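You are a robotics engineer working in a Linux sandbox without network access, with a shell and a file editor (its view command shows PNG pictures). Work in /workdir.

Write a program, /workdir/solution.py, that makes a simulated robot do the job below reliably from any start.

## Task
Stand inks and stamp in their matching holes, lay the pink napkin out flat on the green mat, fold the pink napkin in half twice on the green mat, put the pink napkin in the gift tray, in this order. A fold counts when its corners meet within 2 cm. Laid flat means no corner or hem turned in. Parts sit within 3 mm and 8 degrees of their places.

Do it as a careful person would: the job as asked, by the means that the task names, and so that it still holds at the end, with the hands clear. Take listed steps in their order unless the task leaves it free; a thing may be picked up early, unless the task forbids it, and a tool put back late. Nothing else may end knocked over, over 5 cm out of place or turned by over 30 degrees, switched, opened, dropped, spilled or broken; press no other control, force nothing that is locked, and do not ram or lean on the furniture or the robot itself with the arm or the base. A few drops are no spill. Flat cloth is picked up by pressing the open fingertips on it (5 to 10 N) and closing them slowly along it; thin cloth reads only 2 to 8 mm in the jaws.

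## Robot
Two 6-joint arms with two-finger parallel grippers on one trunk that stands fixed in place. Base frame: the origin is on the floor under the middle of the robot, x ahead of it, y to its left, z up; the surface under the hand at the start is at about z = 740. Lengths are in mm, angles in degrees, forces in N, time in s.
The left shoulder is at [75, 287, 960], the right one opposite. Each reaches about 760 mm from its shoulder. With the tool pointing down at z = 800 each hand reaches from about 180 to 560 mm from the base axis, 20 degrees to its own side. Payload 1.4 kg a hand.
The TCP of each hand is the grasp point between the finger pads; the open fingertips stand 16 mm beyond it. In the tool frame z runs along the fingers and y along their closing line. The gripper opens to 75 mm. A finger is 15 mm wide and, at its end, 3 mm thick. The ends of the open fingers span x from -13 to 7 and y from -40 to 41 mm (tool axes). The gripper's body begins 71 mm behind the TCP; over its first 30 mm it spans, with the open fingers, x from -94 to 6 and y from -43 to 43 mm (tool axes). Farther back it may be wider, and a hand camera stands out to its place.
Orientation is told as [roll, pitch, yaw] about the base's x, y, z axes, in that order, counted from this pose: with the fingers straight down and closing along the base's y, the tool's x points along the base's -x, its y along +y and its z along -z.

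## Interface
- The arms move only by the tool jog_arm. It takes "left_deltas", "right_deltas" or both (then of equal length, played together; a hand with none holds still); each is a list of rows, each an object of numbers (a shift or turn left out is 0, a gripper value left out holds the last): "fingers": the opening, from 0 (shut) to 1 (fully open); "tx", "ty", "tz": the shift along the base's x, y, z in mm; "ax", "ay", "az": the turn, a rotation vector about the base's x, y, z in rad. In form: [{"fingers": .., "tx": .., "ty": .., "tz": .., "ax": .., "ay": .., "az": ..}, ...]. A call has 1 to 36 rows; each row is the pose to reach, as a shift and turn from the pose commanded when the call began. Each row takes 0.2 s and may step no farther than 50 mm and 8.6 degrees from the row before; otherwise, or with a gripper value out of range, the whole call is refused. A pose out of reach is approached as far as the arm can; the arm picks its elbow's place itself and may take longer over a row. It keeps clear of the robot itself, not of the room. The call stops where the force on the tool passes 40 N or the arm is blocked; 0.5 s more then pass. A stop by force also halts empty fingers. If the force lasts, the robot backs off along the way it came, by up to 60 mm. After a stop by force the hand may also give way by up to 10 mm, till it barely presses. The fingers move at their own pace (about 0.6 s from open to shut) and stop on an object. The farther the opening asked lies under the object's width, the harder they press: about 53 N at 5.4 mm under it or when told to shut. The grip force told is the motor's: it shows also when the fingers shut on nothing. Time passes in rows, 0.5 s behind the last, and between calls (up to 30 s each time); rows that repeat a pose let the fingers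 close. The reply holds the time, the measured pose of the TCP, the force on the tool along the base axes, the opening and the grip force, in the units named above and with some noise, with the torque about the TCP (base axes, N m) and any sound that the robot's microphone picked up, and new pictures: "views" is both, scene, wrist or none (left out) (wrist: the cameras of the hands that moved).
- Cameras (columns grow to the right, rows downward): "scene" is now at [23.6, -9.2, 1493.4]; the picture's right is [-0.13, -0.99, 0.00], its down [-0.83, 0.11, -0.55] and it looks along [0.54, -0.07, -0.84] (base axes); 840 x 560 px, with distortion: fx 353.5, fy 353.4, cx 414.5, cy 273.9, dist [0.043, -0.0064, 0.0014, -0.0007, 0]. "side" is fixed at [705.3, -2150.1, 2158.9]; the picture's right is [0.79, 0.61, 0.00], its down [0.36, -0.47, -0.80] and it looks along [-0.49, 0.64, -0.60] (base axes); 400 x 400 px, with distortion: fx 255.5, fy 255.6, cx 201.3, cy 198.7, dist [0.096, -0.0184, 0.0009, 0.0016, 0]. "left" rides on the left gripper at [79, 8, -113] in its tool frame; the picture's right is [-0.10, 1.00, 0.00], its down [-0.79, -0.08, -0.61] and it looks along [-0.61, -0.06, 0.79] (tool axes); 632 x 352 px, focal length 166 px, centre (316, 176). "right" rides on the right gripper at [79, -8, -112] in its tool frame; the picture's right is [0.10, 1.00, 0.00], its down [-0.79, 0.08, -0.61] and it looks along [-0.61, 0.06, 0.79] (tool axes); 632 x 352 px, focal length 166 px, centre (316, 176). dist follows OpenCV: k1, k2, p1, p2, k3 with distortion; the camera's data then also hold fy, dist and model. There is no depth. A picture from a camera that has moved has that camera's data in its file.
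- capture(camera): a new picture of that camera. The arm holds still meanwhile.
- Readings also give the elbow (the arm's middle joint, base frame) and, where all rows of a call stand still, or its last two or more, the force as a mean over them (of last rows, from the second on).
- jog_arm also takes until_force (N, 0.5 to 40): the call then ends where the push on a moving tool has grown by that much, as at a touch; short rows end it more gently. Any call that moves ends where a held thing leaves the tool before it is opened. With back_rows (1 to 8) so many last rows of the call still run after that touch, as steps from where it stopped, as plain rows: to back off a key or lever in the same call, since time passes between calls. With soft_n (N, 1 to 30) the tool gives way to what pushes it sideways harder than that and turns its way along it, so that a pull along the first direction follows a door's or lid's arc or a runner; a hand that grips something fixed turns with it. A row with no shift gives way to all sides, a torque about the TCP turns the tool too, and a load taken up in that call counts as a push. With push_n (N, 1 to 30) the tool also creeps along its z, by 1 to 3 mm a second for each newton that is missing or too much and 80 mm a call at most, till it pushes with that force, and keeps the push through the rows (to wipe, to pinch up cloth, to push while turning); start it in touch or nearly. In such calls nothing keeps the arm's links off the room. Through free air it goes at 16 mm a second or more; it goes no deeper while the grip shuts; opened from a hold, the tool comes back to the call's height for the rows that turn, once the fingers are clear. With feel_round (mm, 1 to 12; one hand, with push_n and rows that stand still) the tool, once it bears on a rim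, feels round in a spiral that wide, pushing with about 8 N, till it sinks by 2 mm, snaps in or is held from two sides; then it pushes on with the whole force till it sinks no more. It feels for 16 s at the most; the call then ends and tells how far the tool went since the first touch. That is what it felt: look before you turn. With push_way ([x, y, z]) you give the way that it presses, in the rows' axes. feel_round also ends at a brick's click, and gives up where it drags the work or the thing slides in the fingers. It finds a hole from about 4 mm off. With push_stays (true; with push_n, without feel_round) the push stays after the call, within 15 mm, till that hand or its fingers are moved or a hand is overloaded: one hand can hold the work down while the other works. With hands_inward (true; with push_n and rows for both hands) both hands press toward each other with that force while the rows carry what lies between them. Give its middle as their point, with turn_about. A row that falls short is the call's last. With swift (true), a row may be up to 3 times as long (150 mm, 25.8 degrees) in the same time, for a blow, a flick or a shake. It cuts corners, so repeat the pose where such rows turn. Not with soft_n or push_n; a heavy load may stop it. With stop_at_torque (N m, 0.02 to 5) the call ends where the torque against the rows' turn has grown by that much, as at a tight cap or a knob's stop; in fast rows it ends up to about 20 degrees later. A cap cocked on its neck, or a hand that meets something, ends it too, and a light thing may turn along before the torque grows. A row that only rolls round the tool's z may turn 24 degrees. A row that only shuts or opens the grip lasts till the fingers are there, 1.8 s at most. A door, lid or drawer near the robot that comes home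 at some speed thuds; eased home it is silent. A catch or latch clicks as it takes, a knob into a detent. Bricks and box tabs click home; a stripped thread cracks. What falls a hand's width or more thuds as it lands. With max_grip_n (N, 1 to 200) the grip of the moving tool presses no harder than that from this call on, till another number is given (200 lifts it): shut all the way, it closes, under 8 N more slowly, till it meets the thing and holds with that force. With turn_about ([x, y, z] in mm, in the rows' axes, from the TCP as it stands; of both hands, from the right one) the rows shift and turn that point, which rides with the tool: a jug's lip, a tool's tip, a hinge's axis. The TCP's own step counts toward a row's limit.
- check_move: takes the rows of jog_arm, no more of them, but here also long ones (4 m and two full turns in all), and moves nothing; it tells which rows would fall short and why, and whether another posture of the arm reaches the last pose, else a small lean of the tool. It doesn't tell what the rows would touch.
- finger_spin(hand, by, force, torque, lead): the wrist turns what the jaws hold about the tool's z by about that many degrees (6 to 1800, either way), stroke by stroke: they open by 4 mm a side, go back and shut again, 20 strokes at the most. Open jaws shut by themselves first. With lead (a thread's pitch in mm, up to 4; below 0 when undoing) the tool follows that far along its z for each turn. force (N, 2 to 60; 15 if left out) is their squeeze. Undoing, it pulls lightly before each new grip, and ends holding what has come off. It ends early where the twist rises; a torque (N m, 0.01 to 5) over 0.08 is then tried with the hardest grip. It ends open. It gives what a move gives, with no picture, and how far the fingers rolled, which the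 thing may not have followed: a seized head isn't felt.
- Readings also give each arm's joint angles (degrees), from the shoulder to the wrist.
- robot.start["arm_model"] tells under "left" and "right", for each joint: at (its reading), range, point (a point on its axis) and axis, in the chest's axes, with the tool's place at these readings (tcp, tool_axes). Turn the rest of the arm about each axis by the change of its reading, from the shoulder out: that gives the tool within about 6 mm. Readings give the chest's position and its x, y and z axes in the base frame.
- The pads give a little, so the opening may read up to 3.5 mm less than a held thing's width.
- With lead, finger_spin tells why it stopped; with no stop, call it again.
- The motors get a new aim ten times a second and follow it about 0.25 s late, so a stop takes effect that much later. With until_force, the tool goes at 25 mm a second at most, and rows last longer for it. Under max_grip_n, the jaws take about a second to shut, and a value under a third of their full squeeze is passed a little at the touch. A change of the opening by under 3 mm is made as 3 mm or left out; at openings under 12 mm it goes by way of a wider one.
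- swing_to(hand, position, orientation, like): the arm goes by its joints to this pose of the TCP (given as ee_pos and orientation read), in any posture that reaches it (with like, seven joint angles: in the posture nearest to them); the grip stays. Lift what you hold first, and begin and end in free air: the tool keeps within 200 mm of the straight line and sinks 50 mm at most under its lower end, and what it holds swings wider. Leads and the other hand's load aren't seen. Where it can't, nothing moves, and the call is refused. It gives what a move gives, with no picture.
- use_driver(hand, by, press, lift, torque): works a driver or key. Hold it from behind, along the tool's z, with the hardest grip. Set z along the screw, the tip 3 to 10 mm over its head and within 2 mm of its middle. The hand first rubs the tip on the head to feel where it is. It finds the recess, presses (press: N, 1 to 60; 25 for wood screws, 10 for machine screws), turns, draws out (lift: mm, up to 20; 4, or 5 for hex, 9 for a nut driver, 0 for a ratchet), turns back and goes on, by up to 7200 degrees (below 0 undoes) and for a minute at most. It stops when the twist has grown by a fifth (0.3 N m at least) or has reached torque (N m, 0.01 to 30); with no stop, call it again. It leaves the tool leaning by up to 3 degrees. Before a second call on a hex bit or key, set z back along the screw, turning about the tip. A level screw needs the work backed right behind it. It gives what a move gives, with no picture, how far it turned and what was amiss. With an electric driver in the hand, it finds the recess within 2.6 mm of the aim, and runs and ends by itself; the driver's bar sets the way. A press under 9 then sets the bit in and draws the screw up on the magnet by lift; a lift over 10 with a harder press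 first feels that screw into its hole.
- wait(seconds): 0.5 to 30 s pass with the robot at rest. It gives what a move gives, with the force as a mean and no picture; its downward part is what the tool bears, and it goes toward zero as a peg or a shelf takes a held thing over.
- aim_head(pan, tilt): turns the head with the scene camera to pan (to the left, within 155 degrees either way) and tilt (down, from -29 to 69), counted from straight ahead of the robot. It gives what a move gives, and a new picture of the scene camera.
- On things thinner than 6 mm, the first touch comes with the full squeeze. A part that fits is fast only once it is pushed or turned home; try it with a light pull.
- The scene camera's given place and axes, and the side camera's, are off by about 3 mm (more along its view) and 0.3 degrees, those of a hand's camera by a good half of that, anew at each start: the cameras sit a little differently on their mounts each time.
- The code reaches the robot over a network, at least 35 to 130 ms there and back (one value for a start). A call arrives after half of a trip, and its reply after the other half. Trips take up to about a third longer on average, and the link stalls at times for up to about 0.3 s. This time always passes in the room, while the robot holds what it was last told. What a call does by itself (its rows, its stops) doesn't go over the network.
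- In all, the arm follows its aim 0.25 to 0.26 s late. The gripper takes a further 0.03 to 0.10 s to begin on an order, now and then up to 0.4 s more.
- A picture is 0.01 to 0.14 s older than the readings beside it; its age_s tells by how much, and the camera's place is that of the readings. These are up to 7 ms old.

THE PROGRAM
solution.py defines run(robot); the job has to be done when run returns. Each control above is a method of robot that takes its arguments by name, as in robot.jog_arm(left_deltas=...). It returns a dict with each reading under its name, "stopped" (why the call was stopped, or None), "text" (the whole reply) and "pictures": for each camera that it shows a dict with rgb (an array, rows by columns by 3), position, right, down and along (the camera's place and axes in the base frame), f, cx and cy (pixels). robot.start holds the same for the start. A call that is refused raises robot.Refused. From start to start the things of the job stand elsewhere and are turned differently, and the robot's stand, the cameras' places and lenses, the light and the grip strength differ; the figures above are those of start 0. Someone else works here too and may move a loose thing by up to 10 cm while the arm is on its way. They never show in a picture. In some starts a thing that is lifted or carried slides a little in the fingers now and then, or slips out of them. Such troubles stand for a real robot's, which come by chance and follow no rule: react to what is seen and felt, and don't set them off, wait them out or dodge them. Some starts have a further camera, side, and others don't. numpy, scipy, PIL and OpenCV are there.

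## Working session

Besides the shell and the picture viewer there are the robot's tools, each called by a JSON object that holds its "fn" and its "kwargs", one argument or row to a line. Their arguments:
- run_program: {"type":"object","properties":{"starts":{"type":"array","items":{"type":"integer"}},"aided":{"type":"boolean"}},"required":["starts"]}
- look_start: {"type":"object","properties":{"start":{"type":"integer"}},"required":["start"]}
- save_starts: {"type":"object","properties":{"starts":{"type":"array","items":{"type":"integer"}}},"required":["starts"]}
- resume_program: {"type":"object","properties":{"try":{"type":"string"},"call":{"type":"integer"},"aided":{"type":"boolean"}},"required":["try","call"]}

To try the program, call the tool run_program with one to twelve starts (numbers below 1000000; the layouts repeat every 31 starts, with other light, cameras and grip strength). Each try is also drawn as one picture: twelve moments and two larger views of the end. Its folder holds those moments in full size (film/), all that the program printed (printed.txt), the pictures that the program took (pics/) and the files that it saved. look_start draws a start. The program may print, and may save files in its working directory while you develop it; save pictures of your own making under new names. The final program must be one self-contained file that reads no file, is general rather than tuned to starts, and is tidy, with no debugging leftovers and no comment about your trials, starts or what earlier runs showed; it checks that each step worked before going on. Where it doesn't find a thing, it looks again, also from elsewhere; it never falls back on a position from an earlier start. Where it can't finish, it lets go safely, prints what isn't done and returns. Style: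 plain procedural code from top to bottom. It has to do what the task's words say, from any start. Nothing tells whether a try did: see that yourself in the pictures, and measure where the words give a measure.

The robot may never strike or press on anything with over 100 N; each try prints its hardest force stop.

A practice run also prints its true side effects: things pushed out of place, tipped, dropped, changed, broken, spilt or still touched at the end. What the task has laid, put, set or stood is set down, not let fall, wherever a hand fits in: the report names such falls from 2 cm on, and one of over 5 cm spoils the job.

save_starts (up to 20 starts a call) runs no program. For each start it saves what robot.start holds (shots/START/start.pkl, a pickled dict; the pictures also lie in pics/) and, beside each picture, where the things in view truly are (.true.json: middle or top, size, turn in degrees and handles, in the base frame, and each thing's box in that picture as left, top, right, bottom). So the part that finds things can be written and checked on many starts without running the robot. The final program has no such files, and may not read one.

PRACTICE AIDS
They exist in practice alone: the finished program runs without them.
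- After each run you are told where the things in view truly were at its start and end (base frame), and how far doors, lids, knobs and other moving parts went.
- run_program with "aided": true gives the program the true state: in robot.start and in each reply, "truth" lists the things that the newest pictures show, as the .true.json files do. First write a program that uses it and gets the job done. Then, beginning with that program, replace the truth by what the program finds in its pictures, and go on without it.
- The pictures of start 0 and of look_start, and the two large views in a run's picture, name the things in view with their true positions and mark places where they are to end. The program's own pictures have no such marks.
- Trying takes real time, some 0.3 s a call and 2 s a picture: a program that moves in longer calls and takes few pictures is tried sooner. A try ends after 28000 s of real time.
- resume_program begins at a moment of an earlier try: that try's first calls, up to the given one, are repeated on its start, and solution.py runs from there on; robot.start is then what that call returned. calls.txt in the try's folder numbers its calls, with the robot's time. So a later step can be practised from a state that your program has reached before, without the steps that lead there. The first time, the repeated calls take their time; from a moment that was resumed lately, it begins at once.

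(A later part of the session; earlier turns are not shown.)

View /workdir/pics/a.png

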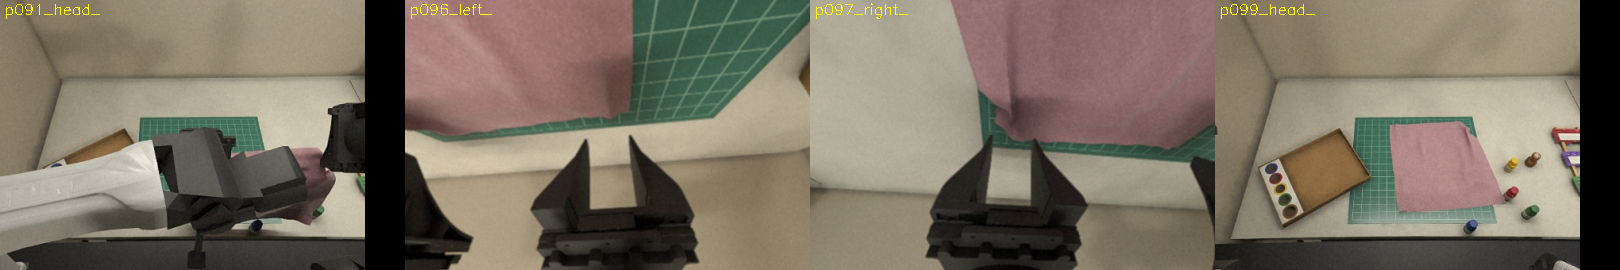

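```bash
cd /workdir && ls -la . dev runs && cat dev/p1_base.py
```

```text
.:
total 72
drwxr-xr-x  7 agent agent  4096 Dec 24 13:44 .
drwxr-xr-x 22 root  root   4096 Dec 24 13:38 ..
drwxr-xr-x  2 agent agent  4096 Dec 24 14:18 dev
-rw-r--r--  1 agent agent   739 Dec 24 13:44 mont.py
drwxr-xr-x  2 agent agent  4096 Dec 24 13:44 pics
drwxr-xr-x 12 agent agent  4096 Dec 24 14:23 runs
drwxr-xr-x 22 agent agent  4096 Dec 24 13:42 shots
-rw-r--r--  1 agent agent   726 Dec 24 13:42 show_truth.py
-rw-r--r--  1 agent agent 34514 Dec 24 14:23 solution.py
drwxr-xr-x  3 agent agent  4096 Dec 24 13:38 start0

dev:
total 444
drwxr-xr-x 2 agent agent   4096 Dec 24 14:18 .
drwxr-xr-x 7 agent agent   4096 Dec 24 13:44 ..
-rw-r--r-- 1 agent agent    516 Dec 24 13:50 an1.py
-rw-r--r-- 1 agent agent   1719 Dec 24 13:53 an2.py
-rw-r--r-- 1 agent agent   1749 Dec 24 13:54 an2b.py
-rw-r--r-- 1 agent agent   1215 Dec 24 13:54 an3.py
-rw-r--r-- 1 agent agent    734 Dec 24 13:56 an4.py
-rw-r--r-- 1 agent agent    617 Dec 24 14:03 build.py
-rw-r--r-- 1 agent agent   1908 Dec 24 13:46 exp1.py
-rw-r--r-- 1 agent agent   1644 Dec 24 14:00 exp2.py
-rw-r--r-- 1 agent agent    837 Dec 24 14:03 exp3.py
-rw-r--r-- 1 agent agent    935 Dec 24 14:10 exp4.py
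-rw-r--r-- 1 agent agent   1424 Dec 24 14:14 exp5.py
-rw-r--r-- 1 agent agent   1756 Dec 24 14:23 exp6.py
-rw-r--r-- 1 agent agent   1212 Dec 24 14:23 explib.py
-rw-r--r-- 1 agent agent 150971 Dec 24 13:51 fit_003_start1.pkl
-rw-r--r-- 1 agent agent 176338 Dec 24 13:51 fit_003_start13.pkl
-rw-r--r-- 1 agent agent   2299 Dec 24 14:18 harness.py
-rw-r--r-- 1 agent agent   1664 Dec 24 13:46 kin.py
-rw-r--r-- 1 agent agent   1399 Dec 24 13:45 kin0.py
-rw-r--r-- 1 agent agent   4973 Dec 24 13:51 matfit.py
-rw-r--r-- 1 agent agent  24367 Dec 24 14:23 p1_base.py
-rw-r--r-- 1 agent agent    908 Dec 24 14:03 pk.py
-rw-r--r-- 1 agent agent    729 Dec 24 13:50 rect.py
-rw-r--r-- 1 agent agent    820 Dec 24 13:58 t1.py
-rw-r--r-- 1 agent agent    737 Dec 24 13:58 t2.py

runs:
total 48
drwxr-xr-x 12 agent agent 4096 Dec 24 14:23 .
drwxr-xr-x  7 agent agent 4096 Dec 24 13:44 ..
drwxr-xr-x  4 agent agent 4096 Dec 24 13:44 002_start2
drwxr-xr-x  4 agent agent 4096 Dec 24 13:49 003_start1
drwxr-xr-x  4 agent agent 4096 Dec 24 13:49 003_start13
drwxr-xr-x  4 agent agent 4096 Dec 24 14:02 004_start2
drwxr-xr-x  4 agent agent 4096 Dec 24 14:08 005_start2
drwxr-xr-x  4 agent agent 4096 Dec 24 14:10 006_start2
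drwxr-xr-x  4 agent agent 4096 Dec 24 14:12 007_start2
drwxr-xr-x  4 agent agent 4096 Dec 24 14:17 008_start2
drwxr-xr-x  4 agent agent 4096 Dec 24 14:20 009_start2
drwxr-xr-x  4 agent agent 4096 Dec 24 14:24 010_start2
"""Stands the inks and the stamp in the gift tray, lays the napkin flat, folds it twice and puts it in the tray.

Lengths are in mm and angles in radians unless a name or a comment says degrees.  A pose is (position, rotation
matrix).  S is the dict that holds the robot, its last reply and all that has been measured so far.
"""
import itertools

import cv2
import numpy as np
from scipy.ndimage import map_coordinates
from scipy.optimize import least_squares
from scipy.spatial.transform import Rotation

# ---------------------------------------------------------------- the arms

SIDES = {'left': 1, 'right': -1}
DOWN = np.diag([-1.0, 1.0, -1.0])
UP = np.array([0.0, 0.0, 1.0])
JOINT_POINTS = np.array([[60, 0, 919], [80, 0, 960], [80, 0, 1224], [325, 0, 1284], [325, 0, 1210], [325, 0, 1210.0]])
JOINT_AXES = np.array([[0, 0, 1], [0, 1, 0], [0, 1, 0], [0, 1, 0], [1, 0, 0], [0, 0, 1.0]])
HOME_TCP = np.array([281, 0, 1043.7])
JOINT_LOW = np.radians([-140, -80, -68, -172, -80, -112])
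JOINT_HIGH = np.radians([140, 110, 80, -5, 80, 112])
BACKLASH = np.radians([0.17, 0.05, 0.02, 0.02, 0.12, 0.07])
TIP = 16.0


def rot(vector):
    return cv2.Rodrigues(np.asarray(vector, float))[0]


def rotvec(R):
    return Rotation.from_matrix(R).as_rotvec()


def unit(v):
    return np.asarray(v, float) / (np.linalg.norm(v) + 1e-12)


def heading(v):
    return np.degrees(np.arctan2(v[1], v[0]))


def toward(degrees):
    return np.array([np.cos(np.radians(degrees)), np.sin(np.radians(degrees))])


def wrap(degrees, period=360):
    return (degrees + period / 2) % period - period / 2


def at(xy, z):
    return np.array([xy[0], xy[1], z], float)


def tool(yaw=0.0, lean=0.0, roll=0.0):
    """Fingers down, the hand facing yaw, the fingers leaning ahead by lean and to the left by roll (degrees)."""
    yaw, lean, roll = np.radians([yaw, lean, roll])
    return rot([0, 0, yaw]) @ rot([0, -lean, 0]) @ rot([roll, 0, 0]) @ DOWN


def arm_base(side):
    return np.array([60.0, 300.0 * SIDES[side]])


def forward(side, q):
    R, t = np.eye(3), np.array([0.0, 300.0 * SIDES[side], 0.0])
    for point, axis, angle in zip(JOINT_POINTS, JOINT_AXES, q):
        turn = rot(axis * angle)
        t, R = R @ (point - turn @ point) + t, R @ turn
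    return R @ HOME_TCP + t, R @ DOWN


def inverse(side, p, R):
    """Joint angles for a pose; the arm is taken as stretched where the pose is too far."""
    wrist = p + R @ [-44, 0, -166.3] - at(arm_base(side), 960)
    pan = np.arctan2(wrist[1], wrist[0])
    M = rot([0, 0, -pan]) @ R @ DOWN
    pitch, tilt, spin = np.arctan2(M[0, 2], M[2, 2]), -np.arcsin(np.clip(M[1, 2], -1, 1)), np.arctan2(M[1, 0], M[1, 1])
    r, z = np.hypot(wrist[0], wrist[1]) - 20 + 74 * np.sin(pitch), wrist[2] + 74 * np.cos(pitch)
    upper, fore, span = 264.0, np.hypot(245, 60), np.hypot(r, z)
    shoulder = np.arctan2(r, z) - np.arccos(np.clip((upper ** 2 + span ** 2 - fore ** 2) / (2 * upper * span), -1, 1))
    slope = np.arctan2(r - upper * np.sin(shoulder), z - upper * np.cos(shoulder)) - np.arctan2(245, 60)
    return np.array([pan, shoulder, slope - shoulder, pitch - slope, tilt, spin])


def read_pose(reply, side):
    R = Rotation.from_euler('xyz', reply[side + '_orientation'], degrees=True).as_matrix() @ DOWN
    return np.array(reply[side + '_ee_pos'], float), R


def true_pose(side, model, q):
    """Where the tool is at these joint readings; model holds joint offsets (degrees), base shift, camera errors."""
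    p, R = forward(side, q + np.radians(model[:6]))
    return p + model[6:9], R


def joints_for(S, side, p, R):
    model = S['model'][side]
    return inverse(side, p - model[6:9], R) - np.radians(model[:6])


def margin(S, side, p, R):
    """Degrees that the joints have left to their limits at a pose; below 0 it is out of reach."""
    q = joints_for(S, side, p, R)
    return np.degrees(min((q - JOINT_LOW).min(), (JOINT_HIGH - q).min()))


def joints_read(S, side):
    return inverse(side, *read_pose(S['reply'], side))


def joints_now(S, side):
    q = joints_read(S, side)
    return q - BACKLASH * np.tanh((S['command'][side] - q) / 0.003)


def hand(S, side):
    return true_pose(side, S['model'][side], joints_now(S, side))


def friction(q):
    """By how much each joint's command has to lead it before it moves."""
    reach = 264 * np.sin(q[1]) + 130
    return np.radians([0.25, 0.35 + 0.0042 * max(reach, 60), 1.0, 0.7, 0.85, 0.75])


# ---------------------------------------------------------------- moving

class Trouble(Exception):
    """The job cannot be carried on."""


def send(S, plans, fingers=None, **options):
    """Plays rows of commanded joint angles, one list for each side, and keeps track of the command."""
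    count = len(next(iter(plans.values())))
    for first in range(0, count, 36):
        rows = {}
        for side, plan in plans.items():
            p0, R0 = forward(side, S['command'][side])
            rows[side + '_deltas'] = []
            for k in range(first, min(first + 36, count)):
                p, R = forward(side, plan[k])
                row = dict(zip(('tx', 'ty', 'tz', 'ax', 'ay', 'az'), map(float, np.r_[p - p0, rotvec(R @ R0.T)])))
                if fingers and side in fingers:
                    row['fingers'] = float(np.clip(np.broadcast_to(fingers[side], count)[k] / 75, 0, 1))
                rows[side + '_deltas'].append(row)
        if first + 36 < count:
            S['reply'] = S['robot'].jog_arm(**rows, **dict(options, views='none'))
        else:
            S['reply'] = S['robot'].jog_arm(**rows, **dict({'views': 'none'}, **options))
        for side, plan in plans.items():
            S['command'][side] = plan[min(first + 36, count) - 1]
        if S['reply']['stopped']:
            print('stopped:', S['reply']['stopped'])
            for side in plans:
                S['command'][side] = joints_read(S, side)
                S['aim'][side] = hand(S, side)
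            return False
        if 'out of reach' in S['reply']['text']:
            for side in plans:
                pose = {'position': list(S['reply'][side + '_ee_pos']), 'orientation': list(S['reply'][side + '_orientation'])}
                S['command'][side] = joints_read(S, side)
                S['reply'] = S['robot'].swing_to(hand=side, like=list(S['reply'][side + '_joint angles']), **pose)
                S['aim'][side] = hand(S, side)
            return False
    return True


def between(a, b, share):
    return a[0] + (b[0] - a[0]) * share, rot(rotvec(b[1] @ a[1].T) * share) @ a[1]


def move(S, paths, step=38.0, hold=0, fingers=None, **options):
    """Leads the hands through lists of true poses, with the joints' friction allowed for.  False if stopped."""
    paths = {side: [S['aim'][side]] + (path if isinstance(path, list) else [path]) for side, path in paths.items()}
    poses = {side: [] for side in paths}
    for k in range(len(next(iter(paths.values()))) - 1):
        need = max(max(np.linalg.norm(path[k + 1][0] - path[k][0]) / step,
                       np.degrees(np.linalg.norm(rotvec(path[k + 1][1] @ path[k][1].T))) / 6.5) for path in paths.values())
        count = max(1, int(np.ceil(need - 1e-6)))
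        for side, path in paths.items():
            poses[side] += [between(path[k], path[k + 1], (i + 1) / count) for i in range(count)]
    plans = {}
    for side, path in paths.items():
        last = joints_read(S, side)
        lead = S['command'][side] - last
        plans[side] = []
        for pose in poses[side]:
            q = joints_for(S, side, *pose)
            limit = friction(q)
            lead = np.clip(lead + np.clip(5 * (q - last), -0.7 * limit, 0.7 * limit), -limit, limit)
            plans[side].append(q + lead)
            last = q
        plans[side] += plans[side][-1:] * hold
        S['aim'][side] = path[-1]
    return send(S, in_small_steps(S, plans), fingers, **options)


def in_small_steps(S, plans):
    """Splits any row that is longer than the robot accepts."""
    result = {side: [] for side in plans}
    last = dict(S['command'])
    for k in range(len(next(iter(plans.values())))):
        count = 1
        for side, plan in plans.items():
            (p0, R0), (p1, R1) = forward(side, last[side]), forward(side, plan[k])
            need = max(np.linalg.norm(p1 - p0) / 48.5, np.degrees(np.linalg.norm(rotvec(R1 @ R0.T))) / 8.3)
            count = max(count, int(np.ceil(need * 1.2)) if need > 1 else 1)
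        for side, plan in plans.items():
            result[side] += [last[side] + (plan[k] - last[side]) * (i + 1) / count for i in range(count)]
            last[side] = plan[k]
    return result


def miss(S, side):
    """How far the fingertips are from where they are meant to be."""
    (p, R), (p_aim, R_aim) = hand(S, side), S['aim'][side]
    return p + TIP * R[:, 2] - p_aim - TIP * R_aim[:, 2]


def settle(S, sides, within=1.5, tries=4):
    """Works off what friction has left between the hands and their aims, the slant of the closing line included."""
    for _ in range(tries):
        plans = {}
        for side in sides:
            slant = np.degrees(hand(S, side)[1][2, 1] - S['aim'][side][1][2, 1])
            if max(np.linalg.norm(miss(S, side)), 4 * abs(slant)) > within:
                goal, q = joints_for(S, side, *S['aim'][side]), joints_read(S, side)
                error = goal - joints_now(S, side)
                way, lead = np.sign(error), S['command'][side] - q
                wanted = q + error + way * np.clip(way * lead, 0.65 * friction(q), friction(q) + np.radians(1.5))
                plans[side] = [np.where(np.abs(error) > np.radians(0.08), wanted, S['command'][side])] * 2
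        if not plans or not send(S, in_small_steps(S, plans)):
            break


def tips_at(point, R):
    """The pose that puts the fingertips at a point."""
    return np.asarray(point, float) - TIP * R[:, 2], R


def reaching(S, side, point, yaw=None, lean=10, spare=10):
    """Yaw and lean, as near to the wished ones as reach allows, for the fingertips at a point; None if too far."""
    bearing = heading(point[:2] - arm_base(side))
    yaw = bearing if yaw is None else bearing + wrap(yaw - bearing)
    options = [(extra + 45 * share * abs(yaw - bearing) / 30, yaw + share * (bearing - yaw), lean + extra)
               for share in np.linspace(0, 1, 6) for extra in range(0, 90 - int(lean), 3)]
    for _, turned, leaned in sorted(options):
        if margin(S, side, *tips_at(point, tool(turned, leaned))) > spare:
            return turned, leaned
    return None


def grip(S, openings, rows=3, **options):
    """Moves the fingers to these openings (mm) with the arms at rest."""
    return send(S, {side: [S['command'][side]] * rows for side in openings}, openings, **options)


def width(S, side):
    return S['reply'][side + '_width']


def parked(side):
    return np.array([270.0, 300.0 if side == 'left' else -400.0, 1130.0]), tool(0 if side == 'left' else -25, 35)


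def park(S, sides=tuple(SIDES), **options):
    return move(S, {side: parked(side) for side in sides}, step=44, **options)


# ---------------------------------------------------------------- cameras

def camera_axes(pic):
    u, _, v = np.linalg.svd(np.array([pic['right'], pic['down'], pic['along']], float).T)
    return u @ v


def placed(pic, p, R):
    return dict(pic, position=np.asarray(p, float), right=R[:, 0], down=R[:, 1], along=R[:, 2])


def nudged(pic, x):
    return placed(pic, pic['position'] + x[:3], rot(np.radians(x[3:6])) @ camera_axes(pic))


def project(pic, points):
    c = (np.asarray(points, float) - pic['position']) @ np.array([pic['right'], pic['down'], pic['along']], float).T
    depth = np.maximum(c[..., 2], 1e-3)
    x, y = c[..., 0] / depth, c[..., 1] / depth
    if 'dist' in pic:
        k1, k2, p1, p2, k3 = pic['dist']
        r2 = np.minimum(x * x + y * y, 3.0)
        k = 1 + r2 * (k1 + r2 * (k2 + r2 * k3))
        x, y = x * k + 2 * p1 * x * y + p2 * (r2 + 2 * x * x), y * k + p1 * (r2 + 2 * y * y) + 2 * p2 * x * y
    return np.stack([x * pic['f'] + pic['cx'], y * pic.get('fy', pic['f']) + pic['cy']], -1)


def rays(pic, pixels):
    K = np.array([[pic['f'], 0, pic['cx']], [0, pic.get('fy', pic['f']), pic['cy']], [0, 0, 1]])
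    flat = np.asarray(pixels, float).reshape(-1, 1, 2)
    flat = cv2.undistortPoints(flat, K, np.array(pic.get('dist', np.zeros(5)), float)).reshape(-1, 2)
    return np.c_[flat, np.ones(len(flat))] @ camera_axes(pic).T


def on_plane(pic, pixels, z):
    d = rays(pic, pixels)
    return pic['position'] + d * ((z - pic['position'][2]) / np.minimum(d[:, 2], -1e-3))[:, None]


def in_picture(pic, pixels, border=2):
    height, breadth = pic['rgb'].shape[:2]
    return ((pixels >= border) & (pixels <= [breadth - 1 - border, height - 1 - border])).all(-1)


def sample(image, pixels):
    """The image's values at any array of pixel positions."""
    flat = np.asarray(pixels, float).reshape(-1, 2)
    layers = image[..., None] if image.ndim == 2 else image
    values = np.stack([map_coordinates(layers[..., c], flat.T[::-1], output=np.float32, order=1, mode='nearest')
                       for c in range(layers.shape[2])], -1)
    return values.reshape(np.shape(pixels)[:-1] + image.shape[2:])


def mounted(pic, mount, side, model, q):
    """A hand camera's picture with the place that the arm's model gives it."""
    p, R = true_pose(side, model, q)
    return placed(pic, p + R @ (mount[0] + model[9:12]), R @ rot(np.radians(model[12:15])) @ mount[1])


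def hand_picture(S, side):
    """A new picture of a hand's camera, placed where that camera truly is."""
    grip_free = S['robot'].jog_arm(**{side + '_deltas': [{}]}, views='wrist')
    S['reply'] = grip_free
    pic = grip_free['pictures'][side]
    p, R = read_pose(S['reply'], side)
    S['mount'][side] = R.T @ (np.array(pic['position'], float) - p), R.T @ camera_axes(pic)
    return dict(mounted(pic, S['mount'][side], side, S['model'][side], joints_now(S, side)), side=side)


def head_picture(S):
    pic = S['robot'].capture(camera='scene')['pictures']['scene']
    return nudged(dict(pic, position=np.array(pic['position'], float)), S['head error'])


# ---------------------------------------------------------------- the mat, and calibrating on its grid

TABLE_Z = 740.0
MAT_Z = 742.0
MAT_SIZE = np.array([380.0, 420.0])
GRID_SHARE = 0.9434


def to_frame(frame, points):
    """Points in a flat frame (x, y, turn)."""
    c, s = np.cos(frame[2]), np.sin(frame[2])
    return (np.asarray(points, float)[..., :2] - frame[:2]) @ np.array([[c, -s], [s, c]])


def from_frame(frame, points, z):
    c, s = np.cos(frame[2]), np.sin(frame[2])
    xy = np.asarray(points, float) @ np.array([[c, s], [-s, c]]) + frame[:2]
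    return np.concatenate([xy, np.broadcast_to(z, xy.shape[:-1])[..., None]], -1)


def smooth(pic, sigma=1.0):
    return cv2.GaussianBlur(pic['rgb'].astype(np.float32), (0, 0), sigma)


def square(size):
    return np.ones((size, size), np.uint8)


def mat_mask(pic):
    red, green, blue = np.moveaxis(smooth(pic), -1, 0)
    mask = (((green - red) / (green + red + 20) > 0.09) & (green > 0.95 * blue)).astype(np.uint8)
    mask = cv2.morphologyEx(cv2.morphologyEx(mask, cv2.MORPH_CLOSE, square(5)), cv2.MORPH_OPEN, square(5))
    count, labels, stats, _ = cv2.connectedComponentsWithStats(mask)
    if count < 2:
        return mask
    return np.isin(labels, 1 + np.flatnonzero(stats[1:, 4] > 0.1 * stats[1:, 4].max())).astype(np.uint8)


def mat_rim(pic, mask):
    """Pixels where the mat borders on the bare table."""
    outlines = cv2.findContours(mask, cv2.RETR_EXTERNAL, cv2.CHAIN_APPROX_NONE)[0]
    if not outlines:
        return np.zeros((0, 2))
    rim = np.vstack([outline[:, 0] for outline in outlines]).astype(float)
    rim = rim[in_picture(pic, rim, 5)][::2]
    soft = cv2.GaussianBlur(mask.astype(np.float32), (0, 0), 2)
    inward = sample(np.dstack([cv2.Sobel(soft, -1, 1, 0), cv2.Sobel(soft, -1, 0, 1)]), rim)
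    inward /= np.linalg.norm(inward, axis=1)[:, None] + 1e-6
    image = smooth(pic)
    greenness = (image[..., 1] - image[..., 0]) / (image[..., 1] + image[..., 0] + 20)
    sharp = sample(greenness, rim + 2.5 * inward) - sample(greenness, rim - 2.5 * inward) > 0.12
    red, green, blue = sample(image, rim - 4 * inward).T
    bare = (green > 0.95 * np.median(image[..., 1][mask > 0])) & (red + blue < 2.14 * green) & (blue > 0.64 * red)
    return rim[sharp & bare]


def off_rim(mat, points):
    return (np.abs(to_frame(mat, points)) - MAT_SIZE / 2).max(-1)


def softened(errors, scale):
    return np.sign(errors) * scale * np.sqrt(np.log1p((errors / scale) ** 2))


def grid_marks(pic, mat, mask, reach):
    """Points of the mat's grid lines, the pixels where those lines show, and the lines' normals in the picture."""
    lines = np.linspace(-0.5, 0.5, 17) * GRID_SHARE
    middles = (lines[1:] + lines[:-1]) / 2
    a, b = [v.ravel() for v in np.meshgrid(lines, np.r_[middles - 0.01, middles + 0.01])]
    marks, across = np.r_[np.c_[a, b], np.c_[b, a]] * MAT_SIZE, np.repeat(np.eye(2), len(a), 0)
    offsets = np.arange(-11, 11.01, 0.5)
    scans = project(pic, from_frame(mat, marks[:, None] + across[:, None] * offsets[:, None], MAT_Z))
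    along = project(pic, from_frame(mat, marks + across[:, ::-1], MAT_Z)) - scans[:, 22]
    normals = along[:, ::-1] * [-1, 1] / (np.linalg.norm(along, axis=1)[:, None] + 1e-9)
    usable = in_picture(pic, scans).all(1) & (np.abs(((scans[:, 24] - scans[:, 22]) * normals).sum(1)) > 0.25)
    marks, scans, normals = marks[usable], scans[usable], normals[usable]
    light = smooth(pic, 0.7)[..., :2].sum(2)
    profiles = map_coordinates(light - cv2.GaussianBlur(light, (0, 0), 1.8), [scans[..., 1], scans[..., 0]], order=3)
    n, i = np.arange(len(marks)), np.argmax(np.where(np.abs(offsets) <= reach, profiles, -99), 1).clip(1, 43)
    before, peak, after = profiles[n, i - 1], profiles[n, i], profiles[n, i + 1]
    shift = np.clip(0.5 * (before - after) / np.minimum(before - 2 * peak + after, -1e-6), -1, 1)
    found = scans[n, i] + shift[:, None] * (scans[n, i + 1] - scans[n, i - 1]) / 2
    good = (peak > 2.5) & (peak >= before) & (peak >= after) & (sample(cv2.erode(mask, square(5)), found) > 0.5)
    return marks[good], found[good], normals[good]


def find_mat(pic):
    """The mat's frame and the head camera's small error, or None."""
    mask = mat_mask(pic)
    rim_pixels = mat_rim(pic, mask)
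    if len(rim_pixels) < 60:
        return None
    rim = on_plane(pic, rim_pixels, MAT_Z)
    inside = on_plane(pic, np.argwhere(mask)[::7, ::-1], MAT_Z)[:, :2].astype(np.float32)
    middle, _, turn = cv2.minAreaRect(inside)
    best = None
    for quarter in (0, 90):
        mat = np.r_[middle, np.radians(wrap(turn + quarter, 180))]
        for scale in (10, 2):
            mat = least_squares(lambda m: softened(off_rim(m, rim), scale), mat, x_scale=[1, 1, 0.01]).x
        x = np.r_[np.zeros(6), mat]
        for reach, scale in ((10, 2), (6, 0.6), (3, 0.3)):
            marks, found, normals = grid_marks(nudged(pic, x), x[6:], mask, reach)
            fit = least_squares(lambda v: np.r_[softened(((project(nudged(pic, v), from_frame(v[6:], marks, MAT_Z))
                                                           - found) * normals).sum(1), scale),
                                                v[:6] / [3, 3, 4, 0.3, 0.3, 0.3] * 0.4], x, x_scale='jac')
            x = fit.x
        score = np.sum(np.abs(fit.fun[:-6]) < 0.35)
        on_rim = np.mean(np.abs(off_rim(x[6:], on_plane(nudged(pic, x), rim_pixels, MAT_Z))) < 8)
        if score > max(150, 0.7 * len(marks)) and on_rim > 0.75 and (best is None or score > best[0]):
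            best = score, x[6:], x[:6]
    return best and best[1:]


def place_by_mat(pic, mat, rough):
    """The picture with its camera placed by the mat's grid, or None.  rough: the rim is matched first."""
    mask = mat_mask(pic)
    rim = mat_rim(pic, mask)
    if rough:
        rim = rim[np.abs(off_rim(mat, on_plane(pic, rim, MAT_Z))) < 80] if len(rim) else rim
        if len(rim) < 40:
            return None
        weight = 250 / np.linalg.norm(on_plane(pic, rim, MAT_Z) - pic['position'], axis=1)
        x = np.zeros(6)
        for scale in (20, 6, 2):
            x = least_squares(lambda v: np.r_[0.3 * softened(off_rim(mat, on_plane(nudged(pic, v), rim, MAT_Z)) * weight,
                                                             scale), v / [4, 4, 4, 2.5, 2.5, 2.5]], x).x
        pic = nudged(pic, x)
    for reach, scale in ((10, 2), (8, 1), (5, 0.4), (3, 0.3))[0 if rough else 2:]:
        marks, found, normals = grid_marks(pic, mat, mask, reach)
        if len(marks) < 150:
            return None
        points = from_frame(mat, marks, MAT_Z)
        fit = least_squares(lambda v: np.r_[((project(nudged(pic, v), points) - found) * normals).sum(1), v * 0.03],
                            np.zeros(6), loss='cauchy', f_scale=scale)
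        pic = nudged(pic, fit.x)
    if np.mean(np.abs(fit.fun[:-6]) < 0.5) < 0.85:
        return None
    if rough and np.mean(np.abs(off_rim(mat, on_plane(pic, rim, MAT_Z))) > 12) > 0.15:
        return None
    return pic


def learn_from(S, side, pic, rough=False):
    """Improves the arm's model by a hand picture that shows the mat.  False if the grid was not found."""
    seen = place_by_mat(pic, S['mat'], rough)
    if seen is None:
        return False
    S['sightings'][side].append((joints_now(S, side), seen['position'], camera_axes(seen)))
    mount = S['mount'][side]

    def errors(model):
        parts = [model / np.r_[0.6, 1, 1.2, 3, 3, 3, 12, 12, 8, 1.5, 1.5, 2.5, 0.25, 0.25, 0.25] * 0.6]
        for q, position, axes in S['sightings'][side][-24:]:
            guess = mounted({}, mount, side, model, q)
            turn = rotvec(camera_axes(guess) @ axes.T)
            shift = guess['position'] - position + np.cross(turn, -axes @ mount[1].T @ mount[0])
            parts.append(softened(np.r_[shift, 5 * np.degrees(turn)], 8 if rough else 2))
        return np.concatenate(parts)

    goal = joints_for(S, side, *S['aim'][side])
    S['model'][side] = least_squares(errors, S['model'][side]).x
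    S['aim'][side] = true_pose(side, S['model'][side], goal)
    return True


def calibrate(S, side):
    """Shows the mat to a hand's camera from several sides and fits the arm's model to it."""
    sign = SIDES[side]
    views = [(20, 70, 930, 0, 5, 0), (110, 0, 900, 45, 28, 0), (30, -60, 880, -15, 15, 0), (-40, 40, 850, -55, 0, 8),
             (-60, 130, 840, 20, 0, -10), (120, 130, 850, -30, 30, 0), (0, 0, 960, 0, 10, 0), (50, 100, 900, 30, 15, 0)]
    for count, (ahead, aside, z, turn, lean, roll) in enumerate(views):
        if count >= 6 and len(S['sightings'][side]) >= 5:
            break
        p = np.array([S['mat'][0] + ahead, np.clip(S['mat'][1] + sign * aside, -150, 150), z])
        p[1] = sign * max(sign * p[1], -70)
        bearing = heading(p[:2] - arm_base(side))
        for extra in range(0, 40, 4):
            R = tool(bearing, lean + extra, sign * roll) @ rot([0, 0, np.radians(sign * turn + bearing / 2)])
            if margin(S, side, p, R) > 8:
                break
            p[:2] -= 8 * toward(bearing)
        move(S, {side: (p, R)}, step=44, hold=1, fingers={side: 75})
        learn_from(S, side, hand_picture(S, side), rough=True)
    if len(S['sightings'][side]) < 3:
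        raise Trouble(f'the {side} hand camera does not find the grid of the mat')


def begin(robot):
    S = {'robot': robot, 'reply': robot.start, 'head error': np.zeros(6), 'mount': {},
         'model': {side: np.zeros(15) for side in SIDES}, 'sightings': {side: [] for side in SIDES}}
    S['command'] = {side: joints_read(S, side) for side in SIDES}
    S['aim'] = {side: hand(S, side) for side in SIDES}
    return S


def get_ready(S):
    """Clears the head's view, finds the mat and calibrates both arms on it."""
    park(S)
    for pan, tilt in ((0, 58), (0, 52), (10, 60), (-10, 60)):
        S['reply'] = S['robot'].aim_head(pan=pan, tilt=tilt)
        pic = S['reply']['pictures']['scene']
        found = find_mat(dict(pic, position=np.array(pic['position'], float)))
        if found:
            break
    else:
        raise Trouble('the green mat is not in view')
    S['mat'], S['head error'] = found
    for side in SIDES:
        calibrate(S, side)
        park(S, [side])
```

```bash
cd /workdir && cat dev/harness.py dev/explib.py dev/build.py dev/pk.py mont.py show_truth.py dev/rect.py
```

```text
# ---- development harness
import pickle, base64, zlib, time
np.set_printoptions(precision=1, suppress=True, linewidth=200)
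DEV = {'calls': 0, 'truth': {}, 'n': 0, 'T0': time.time()}
class Wrap:
    def __init__(self, robot):
        self.r = robot; self.start = robot.start; self.Refused = robot.Refused; self.note(robot.start)
    def note(self, rep):
        for t in rep.get('truth', []) or []:
            DEV['truth'][t['name'] + ('_top' if 'top' in t else '')] = t
        if 't' in rep: DEV['t'] = rep['t']
    def __getattr__(self, name):
        def call(**k):
            DEV['calls'] += 1
            rep = getattr(self.r, name)(**k); self.note(rep)
            odd = [l for l in rep['text'].split('\n') if not l.startswith(('t:', 'left_', 'right_', 'chest', 'head pan', 'left joints allow', 'right joints allow', 'taken', 'hardest', 'stops so far', 'stopped'))]
            if odd: print('NOTE', DEV['calls'], odd)
            return rep
        return call
def nap():
    t = DEV['truth']['pink napkin']; return np.array(t['own_corners'])
def say(*a):
    print('[%d %.0fs r%.0f]' % (DEV['calls'], DEV.get('t', 0), time.time() - DEV['T0']), *a)
def naplog(tag):
    t = DEV['truth'].get('pink napkin')
    if t: say(tag, 'open', t['lies_open'], 'top', t['top_z'], np.array(t['own_corners']).astype(int).tolist(), {k: v for k, v in t.items() if k not in ('name', 'centre', 'corners', 'top_z', 'own_corners', 'lies_open', 'box')} or '')
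def keep(S, pic, tag=''):
    DEV['n'] += 1
    pickle.dump((pic, dict(DEV['truth']), {s: hand(S, s) for s in SIDES}, {s: width(S, s) for s in SIDES}, S.get('mat')), open('p%03d_%s_%s.pkl' % (DEV['calls'], pic.get('side', 'head'), tag), 'wb'))
    return pic
def checkpoint(S, tag):
    d = {k: v for k, v in S.items() if k not in ('robot', 'reply')}
    pickle.dump((d, DEV['calls'], DEV['truth']), open('ck_%s.pkl' % tag, 'wb')); say('checkpoint', tag)
def restore(robot):
    d, DEV['calls'], DEV['truth'] = pickle.loads(zlib.decompress(base64.b64decode(RESUME)))
    robot = Wrap(robot)
    S = dict(d, robot=robot, reply=robot.start)
    if 't' not in robot.start:
        S['reply'] = robot.wait(seconds=0.5)
    return S
RESUME = None
def leads(S): return {s: np.degrees(S['command'][s] - joints_read(S, s)).round(1).tolist() for s in SIDES}
def tipat(xy,z,R): return at(xy,z)-TIP*R[:,2],R
def orient(S,side,xy,closing,z=790,minlean=8,need=10):
    b=heading(np.asarray(xy)-arm_base(side))
    yaw=b+wrap(closing+90-b,180)
    for lean in range(minlean,60,2):
        R=tool(yaw,lean)
        if margin(S,side,at(xy,z),R)>need: break
    return R,yaw,lean
def pinch(S,T,opening,depth=14,rows=6,z0=742,**k):
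    move(S,{s:tipat(g,z0+35,R) for s,(g,R) in T.items()},fingers={s:opening for s in T},hold=1)
    move(S,{s:tipat(g,z0+10,R) for s,(g,R) in T.items()},step=15,hold=1);settle(S,list(T),2,3);sl=[round(np.degrees(hand(S,s)[1][2,1]),1) for s in T]
    move(S,{s:tipat(g,z0-depth,R) for s,(g,R) in T.items()},step=10,hold=2)
    f=[S['reply'][s+'_force'][2] for s in T];m=[miss(S,s)+[0,0,z0-depth] for s in T]
    grip(S,{s:np.linspace(opening,0,rows+1)[1:] for s in T},rows=rows,**k)
    say('pinch slant',np.array(sl),np.degrees([hand(S,s)[1][2,1] for s in T]),'force',f,m,'width',[width(S,s) for s in T],[miss(S,s)+[0,0,z0-depth] for s in T])
def corners(S): return nap()[:,:2]+S['mat'][:2]-DEV['truth']['green mat_top']['top'][:2]
def via(S,side,p,yaw=None,lean=10):
    p=np.asarray(p,float);return tips_at(p,tool(*reaching(S,side,p,yaw,lean)))
import sys,base64,zlib,pickle,glob
# build.py exp.py [checkpoint.pkl]
s=''.join(open(f).read() for f in sorted(glob.glob('/workdir/dev/p[0-9]_*.py')))
if sys.argv[1]=='final':
    s+=open('/workdir/dev/main.py').read()
else:
    s+=open('/workdir/dev/harness.py').read()+open('/workdir/dev/explib.py').read()
    if len(sys.argv)>2:
        b=open(sys.argv[2],'rb').read()
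        s+='RESUME = %r\n'%base64.b64encode(zlib.compress(b)).decode()
        print('resume at call',pickle.loads(b)[1])
    s+=open('/workdir/dev/'+sys.argv[1]).read()
compile(s,'solution.py','exec')
open('/workdir/solution.py','w').write(s)
# pk.py out cols scale crop files...   montage of kept pictures
import sys,pickle,cv2,numpy as np
out,cols,sc=sys.argv[1],int(sys.argv[2]),float(sys.argv[3])
crop=None if sys.argv[4]=='-' else list(map(int,sys.argv[4].split(',')))
ims=[]
for f in sys.argv[5:]:
    pic=pickle.load(open(f,'rb'))[0];im=pic['rgb'][:,:,::-1]
    if 'side' in pic:
        if crop: im=im[crop[1]:crop[3],crop[0]:crop[2]]
        s=sc
    else:
        im=im[90:430,200:660];s=sc*((crop[3]-crop[1]) if crop else 352)/340
    im=cv2.resize(im,None,fx=s,fy=s,interpolation=cv2.INTER_CUBIC if s>1 else cv2.INTER_AREA)
    cv2.putText(im,f.split('/')[-1][:-4],(4,14),0,0.5,(0,255,255),1);ims.append(im)
H=max(i.shape[0] for i in ims);W=max(i.shape[1] for i in ims)
M=np.zeros(((len(ims)+cols-1)//cols*H,cols*W,3),np.uint8)
for k,i in enumerate(ims): M[k//cols*H:k//cols*H+i.shape[0],k%cols*W:k%cols*W+i.shape[1]]=i
cv2.imwrite(out,M)
import sys,cv2,numpy as np
# mont.py out cols scale files...
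out,cols,sc=sys.argv[1],int(sys.argv[2]),float(sys.argv[3])
ims=[]
for f in sys.argv[4:]:
    crop=None
    if '@' in f:
        f,c=f.split('@');crop=list(map(int,c.split(',')))
    im=cv2.imread(f)
    if crop: im=im[crop[1]:crop[3],crop[0]:crop[2]]
    im=cv2.resize(im,None,fx=sc,fy=sc,interpolation=cv2.INTER_CUBIC if sc>1 else cv2.INTER_AREA)
    cv2.putText(im,f.split('/')[-1][:-4],(4,14),0,0.5,(0,255,255),1)
    ims.append(im)
H=max(i.shape[0] for i in ims);W=max(i.shape[1] for i in ims)
rows=(len(ims)+cols-1)//cols
M=np.zeros((rows*H,cols*W,3),np.uint8)
for k,i in enumerate(ims): M[k//cols*H:k//cols*H+i.shape[0],k%cols*W:k%cols*W+i.shape[1]]=i
cv2.imwrite(out,M)
import json,sys,glob,pickle
for s in map(int,sys.argv[1:]):
    seen={}
    for c in ['scene','left','right','side']:
        try: t=json.load(open(f'shots/{s}/pics/000_{c}.true.json'))
        except: continue
        for th in t['things']:
            seen.setdefault(th['name']+('_top' if 'top' in th else ''),th)
    d=pickle.load(open(f'shots/{s}/start.pkl','rb'))
    print('==',s,list(d['pictures']),d['left_ee_pos'],d['right_ee_pos'],d['head pan, tilt'],d['chest position'])
    for k,th in seen.items():
        if 'album' in k: continue
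        if 'napkin' in k: print('  ',k,th['centre'],th['top_z'],th['lies_open'],th['own_corners'])
        else: print('  ',k,th.get('centre',th.get('top')),th['size'],th['yaw'])
from kin import *
def project(pic,P):
    Rc=np.array([pic['right'],pic['down'],pic['along']],float)
    c=(np.asarray(P,float)-pic['position'])@Rc.T
    z=np.maximum(c[...,2],1e-6)
    x=c[...,0]/z;y=c[...,1]/z
    if 'dist' in pic:
        k1,k2,p1,p2,k3=pic['dist'];r2=np.minimum(x*x+y*y,4);k=1+r2*(k1+r2*(k2+r2*k3))
        x,y=x*k+2*p1*x*y+p2*(r2+2*x*x),y*k+p1*(r2+2*y*y)+2*p2*x*y
    return np.stack([x*pic['f']+pic['cx'],y*pic.get('fy',pic['f'])+pic['cy']],-1)
def ortho(pic,x0,x1,y0,y1,z,res=1.):
    X,Y=np.meshgrid(np.arange(x1,x0,-res),np.arange(y1,y0,-res),indexing='ij')
    uv=project(pic,np.stack([X,Y,np.full_like(X,z)],-1)).astype(np.float32)
    return cv2.remap(pic['rgb'],uv[...,0],uv[...,1],cv2.INTER_CUBIC)
```

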